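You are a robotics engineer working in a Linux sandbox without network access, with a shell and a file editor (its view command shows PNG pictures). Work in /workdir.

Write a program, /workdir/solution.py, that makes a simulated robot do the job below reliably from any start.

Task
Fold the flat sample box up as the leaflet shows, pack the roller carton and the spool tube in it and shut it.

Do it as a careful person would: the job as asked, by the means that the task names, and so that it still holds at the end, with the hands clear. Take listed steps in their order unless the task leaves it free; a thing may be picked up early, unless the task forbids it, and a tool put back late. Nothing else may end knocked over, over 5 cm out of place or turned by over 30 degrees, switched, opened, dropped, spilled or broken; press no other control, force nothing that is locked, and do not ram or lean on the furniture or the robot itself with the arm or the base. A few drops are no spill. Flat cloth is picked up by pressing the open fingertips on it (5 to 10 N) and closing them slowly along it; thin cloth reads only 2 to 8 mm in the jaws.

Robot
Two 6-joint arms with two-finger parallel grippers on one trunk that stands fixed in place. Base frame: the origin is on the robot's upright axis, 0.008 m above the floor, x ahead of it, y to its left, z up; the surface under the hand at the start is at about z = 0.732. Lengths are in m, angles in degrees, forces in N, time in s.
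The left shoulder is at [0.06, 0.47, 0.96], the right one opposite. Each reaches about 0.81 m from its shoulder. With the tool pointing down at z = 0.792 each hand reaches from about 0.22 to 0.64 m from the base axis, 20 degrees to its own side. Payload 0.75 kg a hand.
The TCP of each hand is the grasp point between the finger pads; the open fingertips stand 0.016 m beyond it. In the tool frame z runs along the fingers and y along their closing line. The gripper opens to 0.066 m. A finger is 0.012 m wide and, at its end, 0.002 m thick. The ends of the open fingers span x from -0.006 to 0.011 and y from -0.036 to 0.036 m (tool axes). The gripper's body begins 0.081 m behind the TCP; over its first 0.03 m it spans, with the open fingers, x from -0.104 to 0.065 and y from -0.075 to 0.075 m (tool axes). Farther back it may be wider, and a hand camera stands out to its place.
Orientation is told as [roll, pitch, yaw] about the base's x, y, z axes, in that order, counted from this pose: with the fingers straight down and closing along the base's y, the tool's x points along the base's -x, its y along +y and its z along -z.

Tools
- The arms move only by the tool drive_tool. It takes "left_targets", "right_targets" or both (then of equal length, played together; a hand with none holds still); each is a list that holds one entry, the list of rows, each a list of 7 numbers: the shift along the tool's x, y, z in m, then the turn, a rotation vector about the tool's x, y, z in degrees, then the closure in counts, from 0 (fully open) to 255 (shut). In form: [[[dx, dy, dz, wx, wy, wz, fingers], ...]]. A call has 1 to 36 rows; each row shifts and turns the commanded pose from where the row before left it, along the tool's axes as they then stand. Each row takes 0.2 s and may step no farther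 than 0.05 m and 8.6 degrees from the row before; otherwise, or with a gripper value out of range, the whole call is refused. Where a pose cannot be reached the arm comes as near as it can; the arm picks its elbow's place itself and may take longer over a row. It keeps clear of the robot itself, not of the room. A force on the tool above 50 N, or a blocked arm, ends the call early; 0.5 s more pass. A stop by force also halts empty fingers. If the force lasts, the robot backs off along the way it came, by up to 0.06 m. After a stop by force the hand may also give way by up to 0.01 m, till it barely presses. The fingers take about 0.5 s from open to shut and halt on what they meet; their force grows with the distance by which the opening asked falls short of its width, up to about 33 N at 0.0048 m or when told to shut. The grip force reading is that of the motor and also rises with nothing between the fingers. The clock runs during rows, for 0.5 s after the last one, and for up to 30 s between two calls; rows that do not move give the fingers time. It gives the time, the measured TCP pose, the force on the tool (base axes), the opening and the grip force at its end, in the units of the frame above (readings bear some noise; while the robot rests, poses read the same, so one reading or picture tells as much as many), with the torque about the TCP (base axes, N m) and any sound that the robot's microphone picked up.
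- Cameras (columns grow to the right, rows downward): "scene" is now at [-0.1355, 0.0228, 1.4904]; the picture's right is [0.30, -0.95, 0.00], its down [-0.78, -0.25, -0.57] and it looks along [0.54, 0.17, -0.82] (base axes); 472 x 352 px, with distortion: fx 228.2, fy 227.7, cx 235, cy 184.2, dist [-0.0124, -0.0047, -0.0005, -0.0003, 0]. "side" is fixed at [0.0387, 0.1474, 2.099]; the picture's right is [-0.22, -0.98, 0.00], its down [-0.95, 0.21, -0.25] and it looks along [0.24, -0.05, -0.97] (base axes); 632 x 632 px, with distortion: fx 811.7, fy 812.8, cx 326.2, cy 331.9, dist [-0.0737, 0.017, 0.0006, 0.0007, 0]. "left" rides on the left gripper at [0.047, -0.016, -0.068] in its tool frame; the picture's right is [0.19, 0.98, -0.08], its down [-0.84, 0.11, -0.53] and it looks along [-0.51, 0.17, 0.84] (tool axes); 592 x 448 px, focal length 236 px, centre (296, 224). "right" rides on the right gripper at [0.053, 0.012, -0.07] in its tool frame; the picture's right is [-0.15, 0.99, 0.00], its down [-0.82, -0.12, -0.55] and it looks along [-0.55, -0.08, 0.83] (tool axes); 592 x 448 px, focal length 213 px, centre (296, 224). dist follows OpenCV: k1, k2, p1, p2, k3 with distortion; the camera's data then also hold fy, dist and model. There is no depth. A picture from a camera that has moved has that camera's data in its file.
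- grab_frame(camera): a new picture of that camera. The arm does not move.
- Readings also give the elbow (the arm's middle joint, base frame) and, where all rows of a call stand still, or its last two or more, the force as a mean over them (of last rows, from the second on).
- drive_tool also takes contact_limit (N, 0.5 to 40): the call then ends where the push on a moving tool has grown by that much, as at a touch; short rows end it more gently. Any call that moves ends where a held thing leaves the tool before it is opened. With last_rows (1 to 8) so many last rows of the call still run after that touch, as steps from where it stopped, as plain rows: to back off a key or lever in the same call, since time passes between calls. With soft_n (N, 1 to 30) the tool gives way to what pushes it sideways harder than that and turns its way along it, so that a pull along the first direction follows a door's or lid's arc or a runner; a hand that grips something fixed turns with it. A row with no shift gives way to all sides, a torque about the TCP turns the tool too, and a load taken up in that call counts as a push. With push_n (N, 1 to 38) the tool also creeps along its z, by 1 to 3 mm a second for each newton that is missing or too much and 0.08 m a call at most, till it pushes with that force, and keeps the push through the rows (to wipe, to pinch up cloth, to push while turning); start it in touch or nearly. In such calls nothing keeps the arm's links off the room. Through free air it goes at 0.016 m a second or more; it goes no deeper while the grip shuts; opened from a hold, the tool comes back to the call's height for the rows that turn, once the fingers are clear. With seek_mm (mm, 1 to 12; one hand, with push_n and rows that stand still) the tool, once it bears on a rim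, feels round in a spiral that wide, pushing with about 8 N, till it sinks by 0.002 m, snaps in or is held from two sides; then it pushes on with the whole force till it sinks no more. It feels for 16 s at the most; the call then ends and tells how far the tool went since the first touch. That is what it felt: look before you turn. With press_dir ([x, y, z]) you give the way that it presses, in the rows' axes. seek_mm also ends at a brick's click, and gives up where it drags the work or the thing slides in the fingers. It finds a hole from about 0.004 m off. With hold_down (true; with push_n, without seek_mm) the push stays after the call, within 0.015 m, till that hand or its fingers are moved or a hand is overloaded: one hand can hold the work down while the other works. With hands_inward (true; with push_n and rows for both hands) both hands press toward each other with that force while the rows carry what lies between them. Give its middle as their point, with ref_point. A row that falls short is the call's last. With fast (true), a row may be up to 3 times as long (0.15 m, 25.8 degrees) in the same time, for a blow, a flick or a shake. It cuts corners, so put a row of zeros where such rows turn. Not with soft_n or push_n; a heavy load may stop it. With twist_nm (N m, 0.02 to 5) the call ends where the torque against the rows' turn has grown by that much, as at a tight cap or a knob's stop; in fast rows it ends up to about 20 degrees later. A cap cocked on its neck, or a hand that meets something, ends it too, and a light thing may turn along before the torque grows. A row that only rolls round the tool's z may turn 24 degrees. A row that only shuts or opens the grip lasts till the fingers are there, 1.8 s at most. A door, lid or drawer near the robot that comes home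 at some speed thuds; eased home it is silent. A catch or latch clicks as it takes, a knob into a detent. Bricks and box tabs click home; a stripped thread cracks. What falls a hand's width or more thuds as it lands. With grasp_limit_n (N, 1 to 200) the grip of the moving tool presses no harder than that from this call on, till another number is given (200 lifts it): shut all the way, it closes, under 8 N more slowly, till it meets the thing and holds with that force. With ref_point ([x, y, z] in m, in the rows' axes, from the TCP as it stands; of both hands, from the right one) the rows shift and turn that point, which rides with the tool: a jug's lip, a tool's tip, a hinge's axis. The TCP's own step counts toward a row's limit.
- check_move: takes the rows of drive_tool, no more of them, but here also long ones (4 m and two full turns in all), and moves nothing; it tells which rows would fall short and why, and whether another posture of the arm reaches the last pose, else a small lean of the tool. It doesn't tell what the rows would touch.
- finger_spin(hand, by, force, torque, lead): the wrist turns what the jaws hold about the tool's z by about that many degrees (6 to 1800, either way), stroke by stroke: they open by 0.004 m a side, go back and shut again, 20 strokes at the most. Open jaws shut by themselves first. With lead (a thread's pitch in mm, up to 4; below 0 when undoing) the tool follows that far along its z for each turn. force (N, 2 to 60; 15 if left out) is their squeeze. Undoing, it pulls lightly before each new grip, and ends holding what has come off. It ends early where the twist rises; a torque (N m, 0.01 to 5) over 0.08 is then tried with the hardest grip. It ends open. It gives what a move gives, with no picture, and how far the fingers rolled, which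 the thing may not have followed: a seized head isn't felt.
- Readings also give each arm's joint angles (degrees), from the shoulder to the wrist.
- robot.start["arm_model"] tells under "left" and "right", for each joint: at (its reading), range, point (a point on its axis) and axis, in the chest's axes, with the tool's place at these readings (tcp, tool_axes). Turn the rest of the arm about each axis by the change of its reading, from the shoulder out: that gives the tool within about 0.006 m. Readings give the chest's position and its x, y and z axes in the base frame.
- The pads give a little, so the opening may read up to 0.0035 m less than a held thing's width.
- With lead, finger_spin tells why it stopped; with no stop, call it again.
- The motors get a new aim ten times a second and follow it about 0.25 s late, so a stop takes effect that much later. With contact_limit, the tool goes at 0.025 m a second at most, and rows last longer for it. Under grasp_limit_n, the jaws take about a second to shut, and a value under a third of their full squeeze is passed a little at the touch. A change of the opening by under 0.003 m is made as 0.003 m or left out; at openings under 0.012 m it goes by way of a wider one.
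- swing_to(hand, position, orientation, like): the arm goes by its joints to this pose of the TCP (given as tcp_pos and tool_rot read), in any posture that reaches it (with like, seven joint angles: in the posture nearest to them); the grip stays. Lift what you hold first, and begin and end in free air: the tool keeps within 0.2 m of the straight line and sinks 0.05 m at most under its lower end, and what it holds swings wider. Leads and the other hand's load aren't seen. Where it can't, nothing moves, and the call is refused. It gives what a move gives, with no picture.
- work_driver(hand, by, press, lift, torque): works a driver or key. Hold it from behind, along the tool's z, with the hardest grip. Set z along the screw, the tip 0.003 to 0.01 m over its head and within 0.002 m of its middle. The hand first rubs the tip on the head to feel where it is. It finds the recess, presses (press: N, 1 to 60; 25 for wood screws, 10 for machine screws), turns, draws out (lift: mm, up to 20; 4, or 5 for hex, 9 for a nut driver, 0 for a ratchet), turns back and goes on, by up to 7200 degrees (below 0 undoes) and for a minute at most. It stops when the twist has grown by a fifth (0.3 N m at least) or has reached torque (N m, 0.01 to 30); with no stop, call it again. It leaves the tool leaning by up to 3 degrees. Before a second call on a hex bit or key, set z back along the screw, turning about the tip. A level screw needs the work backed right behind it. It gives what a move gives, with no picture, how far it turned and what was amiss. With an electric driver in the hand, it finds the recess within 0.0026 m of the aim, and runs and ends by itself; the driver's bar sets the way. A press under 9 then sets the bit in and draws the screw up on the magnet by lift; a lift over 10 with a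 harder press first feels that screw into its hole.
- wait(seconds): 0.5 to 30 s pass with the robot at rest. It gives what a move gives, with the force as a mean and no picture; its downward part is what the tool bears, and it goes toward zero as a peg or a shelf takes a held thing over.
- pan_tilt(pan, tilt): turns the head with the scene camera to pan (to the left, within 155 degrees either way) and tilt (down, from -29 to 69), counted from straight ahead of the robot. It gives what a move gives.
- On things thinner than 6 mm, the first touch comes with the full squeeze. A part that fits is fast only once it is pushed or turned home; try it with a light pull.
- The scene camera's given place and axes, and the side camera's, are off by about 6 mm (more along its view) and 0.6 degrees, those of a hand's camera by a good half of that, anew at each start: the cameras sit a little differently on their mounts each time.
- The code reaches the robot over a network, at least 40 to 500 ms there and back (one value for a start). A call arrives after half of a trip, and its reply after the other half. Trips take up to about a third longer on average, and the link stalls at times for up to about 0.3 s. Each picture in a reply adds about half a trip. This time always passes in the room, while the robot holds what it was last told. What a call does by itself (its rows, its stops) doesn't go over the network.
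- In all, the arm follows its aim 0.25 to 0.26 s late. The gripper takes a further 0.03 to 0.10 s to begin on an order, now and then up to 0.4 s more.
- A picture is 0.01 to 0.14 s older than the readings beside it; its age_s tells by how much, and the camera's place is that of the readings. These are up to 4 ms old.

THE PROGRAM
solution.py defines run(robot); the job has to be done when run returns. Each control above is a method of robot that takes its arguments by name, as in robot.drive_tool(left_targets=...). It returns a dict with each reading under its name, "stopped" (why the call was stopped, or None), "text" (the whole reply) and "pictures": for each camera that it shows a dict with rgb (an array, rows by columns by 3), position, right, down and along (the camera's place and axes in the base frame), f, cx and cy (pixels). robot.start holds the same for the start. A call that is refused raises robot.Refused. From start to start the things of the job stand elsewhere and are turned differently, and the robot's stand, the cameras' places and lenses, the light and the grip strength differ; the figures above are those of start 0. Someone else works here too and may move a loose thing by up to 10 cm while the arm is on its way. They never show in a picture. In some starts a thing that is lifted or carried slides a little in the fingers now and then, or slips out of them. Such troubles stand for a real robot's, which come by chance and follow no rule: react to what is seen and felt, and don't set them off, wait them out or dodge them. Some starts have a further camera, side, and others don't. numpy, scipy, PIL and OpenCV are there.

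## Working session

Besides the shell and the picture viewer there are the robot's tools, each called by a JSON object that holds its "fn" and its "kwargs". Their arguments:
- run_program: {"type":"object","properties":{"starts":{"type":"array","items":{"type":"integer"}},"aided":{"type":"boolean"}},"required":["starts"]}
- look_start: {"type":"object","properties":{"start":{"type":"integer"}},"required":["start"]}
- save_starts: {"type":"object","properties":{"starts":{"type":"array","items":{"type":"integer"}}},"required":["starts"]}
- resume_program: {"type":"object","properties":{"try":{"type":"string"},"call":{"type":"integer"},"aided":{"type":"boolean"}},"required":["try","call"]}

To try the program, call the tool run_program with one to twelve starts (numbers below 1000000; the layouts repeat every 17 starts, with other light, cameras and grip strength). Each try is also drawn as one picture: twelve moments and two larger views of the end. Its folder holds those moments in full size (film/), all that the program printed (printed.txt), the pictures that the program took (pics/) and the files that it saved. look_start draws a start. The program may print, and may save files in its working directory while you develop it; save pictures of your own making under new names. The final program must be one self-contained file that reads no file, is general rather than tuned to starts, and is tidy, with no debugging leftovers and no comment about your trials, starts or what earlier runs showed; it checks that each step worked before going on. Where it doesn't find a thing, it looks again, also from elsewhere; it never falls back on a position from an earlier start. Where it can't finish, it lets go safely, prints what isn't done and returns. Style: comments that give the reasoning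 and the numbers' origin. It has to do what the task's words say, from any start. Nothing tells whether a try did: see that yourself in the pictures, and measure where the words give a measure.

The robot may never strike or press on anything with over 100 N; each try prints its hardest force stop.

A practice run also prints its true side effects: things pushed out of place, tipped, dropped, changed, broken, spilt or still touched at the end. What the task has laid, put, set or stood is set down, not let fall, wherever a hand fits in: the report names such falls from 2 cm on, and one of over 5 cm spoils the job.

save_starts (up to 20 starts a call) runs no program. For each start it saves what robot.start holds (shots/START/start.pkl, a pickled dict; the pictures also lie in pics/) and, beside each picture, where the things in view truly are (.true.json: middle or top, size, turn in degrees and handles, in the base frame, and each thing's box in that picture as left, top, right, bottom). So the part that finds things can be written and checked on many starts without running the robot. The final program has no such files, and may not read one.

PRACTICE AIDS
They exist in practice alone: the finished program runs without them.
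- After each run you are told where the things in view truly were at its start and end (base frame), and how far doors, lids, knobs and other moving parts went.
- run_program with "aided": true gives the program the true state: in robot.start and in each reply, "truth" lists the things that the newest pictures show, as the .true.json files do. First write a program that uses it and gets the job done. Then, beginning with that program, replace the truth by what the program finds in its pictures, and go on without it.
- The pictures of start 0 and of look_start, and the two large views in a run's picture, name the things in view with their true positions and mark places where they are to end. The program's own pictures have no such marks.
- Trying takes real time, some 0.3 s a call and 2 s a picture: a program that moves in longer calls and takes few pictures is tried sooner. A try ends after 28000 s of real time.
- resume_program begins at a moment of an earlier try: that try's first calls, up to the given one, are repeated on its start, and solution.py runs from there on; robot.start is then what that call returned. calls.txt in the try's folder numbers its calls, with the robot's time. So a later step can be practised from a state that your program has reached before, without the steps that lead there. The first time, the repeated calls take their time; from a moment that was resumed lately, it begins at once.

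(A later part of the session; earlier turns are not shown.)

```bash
            self.est.expect(crease, angle, 8)
        self.move(0.04, **{hand: path})
        # The hand leans, so that the squeeze lifts the inner wall's tabs over the bottom to their slots.
        home = pose(flip, 90, 180, 90, -12, 0, 0.017)
        self.sounds.clear()
        self.move(0.02, rest=2, **{hand: home.but(opening=SHUT, push=press(3))})
        self.move(0.02, right=hold(91).but(push=press(14)))
        for grip, newtons in ((12, 15), (12, 30), (12, 45), (8, 45), (5, 30)):
            self.move(0.02, rest=3, grasp_limit_n=grip, **{hand: home.but(opening=SHUT, push=press(newtons))})
        if "click" in "".join(self.sounds):
            for crease in ("front", "top", "inner", "side+", "side-", "front ear+", "front ear-"):
                self.est.expect(crease, 89.5, 6 if crease == "front" else 2)
        self.withdraw(hand, 0.06, 0.03)
        self.withdraw("right", 0.06, 0.03)
        self.take_turn(hand)
        self.inspect(hand, 30)
        self.require(front=80)

    def lock_front(self):
        """Rolls the wall over, and then presses its top so that the tabs are fully home."""
        if self.est.angle("front") < 80:
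            self.bring(self.station(MIDWAY))
            self.roll_front()

        def pose(_, flip, lean):
            return on_panel(self.est.frames()["bottom"], (0, 70.8, 50), rx(lean * DEG) @ aimed(-EZ, flip * EX), 0.05)
        self.take_turn("left")
        way = self.choose("press the front wall", itertools.product(["left"], FLIPS, (0, -10)),
                          lambda *way: [(pose(*way), self.shape())], NAMES, dislike=lambda _, flip, lean: -lean / 50)
        self.travel("left", pose(*way).but(0.03 * EZ))
        self.look("left")
        self.move(0.03, rest=10, left=[pose(*way).but(push=press(newtons)) for newtons in (0, 15, 35)])
        self.withdraw("left")
        for crease in ("front", "top", "inner", "side+", "side-", "front ear+", "front ear-"):
            self.est.expect(crease, 89.5, 2)
'''
open('src/f_fold.py','w').write(s)
s=open('src/c_motion.py').read()
s=s.replace('self.robot, self.reply = robot, robot.start','self.robot, self.sounds = robot, []').replace('            self.reply = reply\n','            self.sounds.append(reply.get("heard") or "")\n')
open('src/c_motion.py','w').write(s)

s=open('src/g_pack.py').read()
s=s[:s.index('class Job')]+'''def clearance(edges, points):
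    """How far the nearest of each set of points stays outside a convex outline."""
    return (points[..., :2] @ edges[:, :2].T + edges[:, 2]).max(-1).min(-1)


class Job(Folder):

    def carry(self, name, goals, height, lift):
        """Takes an item across its width and sets it down at the best of these places."""
        width = ITEMS[name][1]

        def pose(flip, lean, tilt, along, place, level, opening=min(width + 0.024, OPEN)):
            above = 6 + 5 * abs(math.sin(lean * DEG)) + opening / MM / 3 * abs(math.sin(tilt * DEG))
            return on_panel((rz(place[2]), np.array([*place[:2], level])), (along, 0, above),
                            rx(tilt * DEG) @ ry(lean * DEG) @ aimed(-EZ, flip * EY), opening)

        def path(grip, goal):
            ends = pose(*grip, *self.items[name]), pose(*grip, goal, height, width + 0.01)
            return [ends[0], *(ends[0].toward(ends[1], k).but(lift * EZ) for k in np.linspace(0, 1, 4)), ends[1]]

        def awkward(flip, lean, tilt, along):
            return abs(lean) / 200 + abs(tilt) * width + abs(along) / 100
        for _ in range(4):
            frames, planned = self.est.frames(), self.items[name][0]
            grips = sorted((self.risk(h, [(pose(*g, *self.items[name]), frames)], (name, "bottom"), None, 2.5) + awkward(*g), h, g)
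                           for h in HANDS for g in itertools.product(FLIPS, range(-45, 46, 15), (0, -12, 12, -22, 22), (0, -22, 22)))
            ways = [(h, g, k, turn) for cost, h, g in grips[:30] if cost < 2.5 for k in range(len(goals)) for turn in (0, math.pi)]
            hand, grip, k, turn = self.choose(
                "carry the " + name, ways, lambda _, g, k, turn: [(p, frames) for p in path(g, goals[k] + [0, 0, turn])],
                (name, "bottom"), dislike=lambda _, g, k, turn: awkward(*g) + k / 40)
            self.take_turn(hand)
            self.travel(hand, pose(*grip, *self.items[name]).but(-0.09 * pose(*grip, *self.items[name]).axes[:, 2]))
            if self.still_there(name, hand, planned):
                self.move(0.06, rest=2, **{hand: pose(*grip, *self.items[name]).but(0.028 * EZ)})
                if self.still_there(name, hand, planned):
                    break
        else:
            raise Stuck("the " + name + " is not where it was")
        first, *rest = path(grip, goals[k] + [0, 0, turn])
        self.move(0.04, rest=1, **{hand: [first.but(0.024 * EZ), first]})
        # Light card, so a light grip: 8 N carries it with a wide margin.
        self.move(0.05, rest=8, grasp_limit_n=8, **{hand: first.but(opening=SHUT)})
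        try:
            for leg, speed in ((rest[:1], 0.05), (rest[1:-1], 0.1), (rest[-1:], 0.05)):
                if abs(self.est.opening[hand] - width) > 0.007:
                    raise Stuck("the " + name + " is not in the fingers")
                self.move(speed, rest=1, go_on=0, **{hand: [p.but(opening=SHUT) for p in leg]})
        finally:
            self.put_item(name, np.array([*self.tip(hand)[:2], goals[k][2]]))
        self.withdraw(hand, lift + 0.01, width + 0.01)

    def still_there(self, name, hand, planned):
        """Looks at an item from close by; if it has gone, seeks it."""
        if not self.find_item(name, self.view(hand)):
            self.park(hand)
            self.locate(name)
            return False
        change = self.items[name][0] - planned
        change[2] = wrap(2 * change[2]) / 2
        self.put_item(name, planned + change)
        return (abs(change) < [0.02, 0.02, 15 * DEG]).all()

    def make_room(self):
        """Moves the items out of the way that the blank will take, and then brings that near."""
        self.choose_station()
        places = [self.place(), self.station(NEAR), self.station(FAR)]
        zone = ConvexHull(np.vstack([placed(EDGE_POINT, p, 0) for p in places])[:, :2]).equations
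        spots = np.mgrid[0.26:0.7:0.02, -0.1:0.6:0.02, 0:math.pi:30 * DEG].reshape(3, -1).T
        for name, second in itertools.permutations(ITEMS):
            edge, place = rim(item_corners(name)[[0, 2, 6, 4]], 6, 0)[0], self.items[name][0]
            if clearance(zone, placed(edge, place, 0)) > 0.025:
                continue
            points = np.array([placed(edge, spot, self.bench()) for spot in spots])
            beside = ConvexHull(placed(item_corners(second), *self.items[second])[:, :2]).equations
            reach = np.linalg.norm(spots[:, :2] - SHOULDER["left"][:2], axis=1)
            room = np.min([clearance(zone, points), clearance(beside, points), -self.off_bench(points).max(1),
                           points[..., 0].min(1) - 0.2, 0.68 - reach, reach - 0.2,
                           [from_solid(self.obstacles["leaflet"], p).min() - 0.04 for p in points]], 0)
            cost = 10 * np.maximum(0.05 - room, 0) + np.linalg.norm(spots[:, :2] - place[:2], axis=1) + np.maximum(reach - 0.55, 0)
            self.carry(name, spots[np.argsort(cost)[:24]], self.bench(), 0.032)
            self.locate(name)
        self.calibrate("right", [(0.32, 15, 0), (0.24, 30, 60)])
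        self.bring(self.station(NEAR))
        for hand, s in (("right", 1), ("left", -1)):
            self.calibrate(hand, [(0.2, 30, 90 * s), (0.21, 45, -30 * s), (0.21, 15, 150 * s), (0.2, 0, -30 * s)])

    def pack(self, name, y):
        """Lays an item across the box, clear of where the wings and the flap will come down."""
        def packed():
            middle, axes = self.est.box_pose()
            corners = (placed(item_corners(name), *self.items[name]) - middle) @ axes
            return (abs(corners[:, :2] - [0, -2 * MM]) < [0.073, 0.059]).all() and abs(corners[:, 1].mean() - y * MM) < 0.014
        for _ in range(3):
            middle, axes = self.est.box_pose()
            if not packed():
                self.carry(name, [np.array([*(middle + y * MM * axes[:, 1])[:2], self.place()[2]])], self.bench() + CARD, 0.064)
            self.inspect(self.busy, 0)
            if not self.find_item(name, self.view(self.busy)):
                self.locate(name)
            if packed():
                return
        raise Stuck("the " + name + " does not lie flat in the box")

    def on_wing(self, s, flip, roll, back, lid, wing, squeeze=0):
        """One fingertip on the lid and the other on a wing, near its free edge."""
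        frames = self.shape(back=back, lid=lid, **{"wing+": wing, "wing-": wing})
        pose = spanning(outside(frames, "lid", s * (56 - wing / 4), -222),
                        outside(frames, "wing+" if s > 0 else "wing-", s * 111, -222), flip, s * roll)
        return pose.but(push=frames["bottom"][0] @ [-s * squeeze, 0, 0] + 2.5 * frames["lid"][0][:, 2]), frames

    def tuck_wings(self):
        """The wings meet the sides when the lid is at 44 degrees, and pass inside them only
        while both are pushed past square. The two hands' pushes cancel, so the box stays put."""
        self.take_turn("left")
        _, hold = self.take_side("side-", ["left"], {"back": 90, "lid": 44}, None, (20,), 38)
        self.slide("left", self.station(MIDWAY, -18))
        self.move(0.05, left=hold(90).but(push=press(15)))

        def rise(flip, last_roll):
            back, lid = self.est.angle("back"), self.est.angle("lid")
            stages = [(back, lid)] + [(max(b, back), max(l, lid)) for b, l in ((60, 12), (75, 15), (88, 18), (90, 32), (90, 44))]
            return [self.on_wing(1, flip, np.interp(b + l, (45, 90, 134), (72, 58, last_roll)), b, l, 45) for b, l in stages]
        touched = ("lid", "wing+", "wing-")
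        _, *far = self.choose("raise the lid", itertools.product(["right"], FLIPS, (35, 45)),
                              lambda _, *way: rise(*way) + [self.on_wing(1, *way, 90, 62, 100)], touched)
        start = rise(*far)[0][0]
        self.travel("right", start.but(-0.025 * start.axes[:, 2]), touched)
        self.look(*HANDS)
        path = [pose for pose, _ in rise(*far)]
        self.est.expect("back", 90, 2)
        self.est.expect("lid", 42, 3)
        self.move(0.05, right=path)
        self.withdraw("left", 0.07, 0.024)
        _, *near = self.choose("reach the near wing", itertools.product(["left"], FLIPS, (5, -5, 15)),
                               lambda _, *way: [self.on_wing(-1, *way, 90, *s) for s in ((43, 45), (34, 100), (62, 100))],
                               touched, self.on_wing(1, *far, 90, 62, 100)[0])
        start = self.on_wing(-1, *near, 90, 43, 45)[0]
        self.travel("left", start.but(-0.04 * start.axes[:, 2]))
        self.look(*HANDS)

        def together(*stages):
            self.move(0.03, rest=1, right=[self.on_wing(1, *far, 90, *s)[0] for s in stages],
                      left=[self.on_wing(-1, *near, 90, *s)[0] for s in stages])
        together((43, 45), (39, 65, 1), (34, 85, 4), (34, 103, 6), (46, 103, 6), (56, 103, 6))
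        if min(self.tip(hand)[2] - self.aim(hand).tip[2] for hand in HANDS) > 0.007:
            raise Stuck("a wing sits on a side")
        together((62, 98, 5), (62, 70))
        for crease, angle in (("lid", 62), ("wing+", 87), ("wing-", 87)):
            self.est.expect(crease, angle, 3)
        self.withdraw("left")

    def tuck_flap(self):
        """One finger lowers the lid while the other holds the flap past square. The right hand
        takes that push from behind the back wall."""
        def shape(lid, flap):
            return self.shape(back=90, lid=lid, flap=flap)

        def on_flap(flip, roll, lid, flap, squeeze=0, depth=26):
            frames = shape(lid, flap)
            pose = spanning(outside(frames, "lid", 0, -215), outside(frames, "flap", 0, -260.3 - depth), flip, roll)
            return pose.but(push=frames["bottom"][0] @ [0, -squeeze, -3 - 3 * (lid > 70)])

        def on_top(flip, roll, lid, newtons):
            """The second finger comes down on the front wall, so the lid ends flush with that."""
            frames = shape(lid, 90)
            return spanning(outside(frames, "lid", 0, -235), outside(frames, "lid", 0, -268), flip, roll).but(push=press(newtons))

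        def behind(flip, roll, newtons=0):
            frames = self.shape(back=90)
            return spanning(outside(frames, "back", -28, -108), outside(frames, "back", 28, -108),
                            flip, roll).but(push=newtons * frames["bottom"][0][:, 1])
        lid = self.est.angle("lid")
        _, *way = self.choose("tuck the flap in", itertools.product(["left"], FLIPS, (0, -15, 15, -30, 30)),
                              lambda _, *way: [(on_flap(*way, *s), shape(*s)) for s in ((lid, 50), (77, 103))], NAMES,
                              self.aim("right"), lambda _, flip, roll: abs(roll) / 200)
        self.travel("left", on_flap(*way, lid, 50).but(0.03 * EZ))
        self.look("left")
        self.require(back=80, lid=54)
        lid = max(self.est.angle("lid"), 62)
        self.move(0.04, left=on_flap(*way, lid, 50))
        self.withdraw("right")
        _, *prop = self.choose("back the box", itertools.product(["right"], FLIPS, (50, 40, 60)),
                               lambda _, *prop: [(behind(*prop), self.shape(back=90))], NAMES, self.aim("left"))
        self.travel("right", behind(*prop).but(-0.03 * behind(*prop).axes[:, 2]))
        self.look(*HANDS)
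        self.move(0.04, right=behind(*prop))
        stages = [(lid, 80, 4), (lid + 1, 103, 7), (70, 103, 7), (77, 101, 7)]
        self.move(0.03, left=[on_flap(*way, *s) for s in stages], right=[behind(*prop, s[2] + 3) for s in stages])
        self.move(0.03, left=[on_flap(*way, 79, 70, 0, 12), on_flap(*way, 80, 0, 0, 12)], right=behind(*prop, 2))
        self.move(0.03, rest=25, left=[on_top(*way, *s) for s in ((82, 4), (86, 6), (90, 8), (90, 16))],
                  right=[behind(*prop, newtons) for newtons in (2, 3, 5, 10)])
        self.est.expect("lid", 90, 6)
        self.est.expect("flap", 87, 6)
        self.withdraw("right")
        self.withdraw("left")

    def shut(self):
        for name in ITEMS:
            self.obstacles.pop(name, None)       # they lie below the rim, and go where the box goes
        if self.est.angle("back") < 75 or self.est.angle("lid") < 54:
            self.tuck_wings()
        self.tuck_flap()
        self.take_turn("left")
        self.inspect("left", 40)
        self.require(back=82, lid=84, flap=76)

    def let_go(self):
        """Sets down an item that is in the fingers, frees both hands and draws them back."""
        for hand in HANDS:
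            pose = Pose(*self.est.hand_pose(hand), self.aim(hand).opening)
            if np.linalg.norm(pose.tip - PARKED[hand].tip) < 0.03:
                continue
            if pose.opening == SHUT and any(np.linalg.norm(pose.tip[:2] - place[:2]) < 0.02 for place, _ in self.items.values()):
                with contextlib.suppress(Stuck):
                    self.move(0.03, contact_limit=8, **{hand: pose.but((self.bench() + 0.009 - pose.tip[2]) * EZ)})
            with contextlib.suppress(Stuck):
                self.withdraw(hand, 0.07, min(self.est.opening[hand] + 0.024, OPEN))
            self.swing(hand, self.aim(hand).but(max(self.bench() + 0.16 - self.aim(hand).tip[2], 0.02) * EZ))
            self.swing(hand, PARKED[hand])
        for crease in CREASES:
            if self.est.angle(crease) > 5:
                self.est.expect(crease, self.est.angle(crease), 8)

    def steps(self):
        return [("find the things on the bench", self.survey),
                ("bring the blank within both hands' reach", self.make_room),
                ("fold up the far side", lambda: self.raise_side("side+", NEAR, FAR)),
                ("fold up the near side", lambda: self.raise_side("side-", FAR, MIDWAY)),
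                ("fold in the back ears", lambda: self.fold_ears("back")),
                ("fold in the front ears", lambda: self.fold_ears("front")),
                ("fold up the front wall", self.raise_front),
                ("roll the front wall over into its slots", self.lock_front),
                ("fold up the back wall", self.raise_back),
                ("fold in the wings and the flap", self.fold_wings),
                ("pack the spool tube", lambda: self.pack("spool tube", -38)),
                ("pack the roller carton", lambda: self.pack("roller carton", 13)),
                ("shut the lid", self.shut)]

    def attempt(self, step, tries=4):
        """Does a step. After a mishap it lets go, looks at how things stand and tries again.
        Gives the last mishap if the step is still not done."""
        mishap = None
        for _ in range(tries):
            try:
                if mishap and self.bench_edges is not None:
                    self.inspect(self.busy)
                return step()
            except (Stuck, self.robot.Refused) as why:
                mishap = str(why)
                with contextlib.suppress(self.robot.Refused):
                    self.let_go()
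        return mishap


def run(robot):
    job = Job(robot)
    steps = job.steps()
    for number, (_, step) in enumerate(steps):
        if mishap := job.attempt(step):
            print(f"Stopped: {mishap}. Not done: {'; '.join(name for name, _ in steps[number:])}.")
            return
    job.let_go()
    print("The box is folded, packed and shut.")
'''
open('src/g_pack.py','w').write(s)
s=open('src/a_geom.py').read().replace('import functools','import contextlib\nimport functools');open('src/a_geom.py','w').write(s)
s=open('src/e_look.py').read().replace('''        fingers_seen = False
        for way''','''        self.take_turn(hand)
        fingers_seen = False
        for way''');open('src/e_look.py','w').write(s)
E
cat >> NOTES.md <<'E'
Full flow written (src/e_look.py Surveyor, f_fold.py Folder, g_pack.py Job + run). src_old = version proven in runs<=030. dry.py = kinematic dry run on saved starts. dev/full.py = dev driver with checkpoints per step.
E
```

```text
(no output)
```

```bash
cd /workdir && ls && wc -l src/*.py dev/dbg.py && cat mk.sh o.sh
```

```text
__pycache__
cal.pkl
cal2.pkl
ck
dev
fing.pkl
fit0.py
fit1.py
fit2.py
lib.py
mk.sh
o.sh
pics
runs
shots
show.py
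solution.py
src
src_old
start0
t1.py
t10.py
t11.py
t12.py
t13.py
t14.py
t15.py
t16.py
t17.py
t18.py
t19.py
t2.py
t20.py
t21.py
t3.py
t4.py
t5.py
t6.py
t7.py
t8.py
t9.py
tools_show.py
util.py
v
   249 src/a_geom.py
   362 src/b_vision.py
   152 src/c_motion.py
   163 src/d_plan.py
   300 src/e_look.py
   419 src/f_fold.py
   285 src/g_pack.py
   146 dev/dbg.py
  2076 total
#!/bin/bash
cd /workdir; cat src/*.py dev/dbg.py dev/$1.py > solution.py; python3 -m py_compile solution.py
#!/bin/bash
# o.sh [from-call] [to-call] [run]: full lines only within the range, outside it only events
cd /workdir; python3 - "$@" <<'P'
import sys,glob,re
a=sys.argv[1:]; lo=int(a[0]) if a else 10**6; hi=int(a[1]) if len(a)>1 else 10**6
d=sorted(glob.glob('runs/'+(a[2] if len(a)>2 else '')+'*'))[-1]; n=0; buf=''
for l in open(d+'/out.txt'):
    l=l.rstrip(); m=re.match(r'(\d+) (dr|sw|wa) t\d+',l)
    if m: n=int(m[1])
    if lo<=n<=hi: print(buf,end='\n' if buf else ''); buf=''; print(l[:260]); continue
    if m:
        r=re.sub(r' [LR] b\[.*?\] e\[.*?\] F\[.*?\] w[-\d.]+|box \[.*?\] -?\d+ t\d+','',l[m.end():]).strip()
        if r: buf+=' %d:%s'%(n,r[:170])
    elif l.startswith('   fit'):
        if '(' in l or float(l.split()[2])<.6: buf+=' <'+' '.join(l.split()[1:3]+l.split()[7:])+'>'
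    else: print(buf,end='\n' if buf else ''); buf=''; print(l[:200])
print(buf)
P
```

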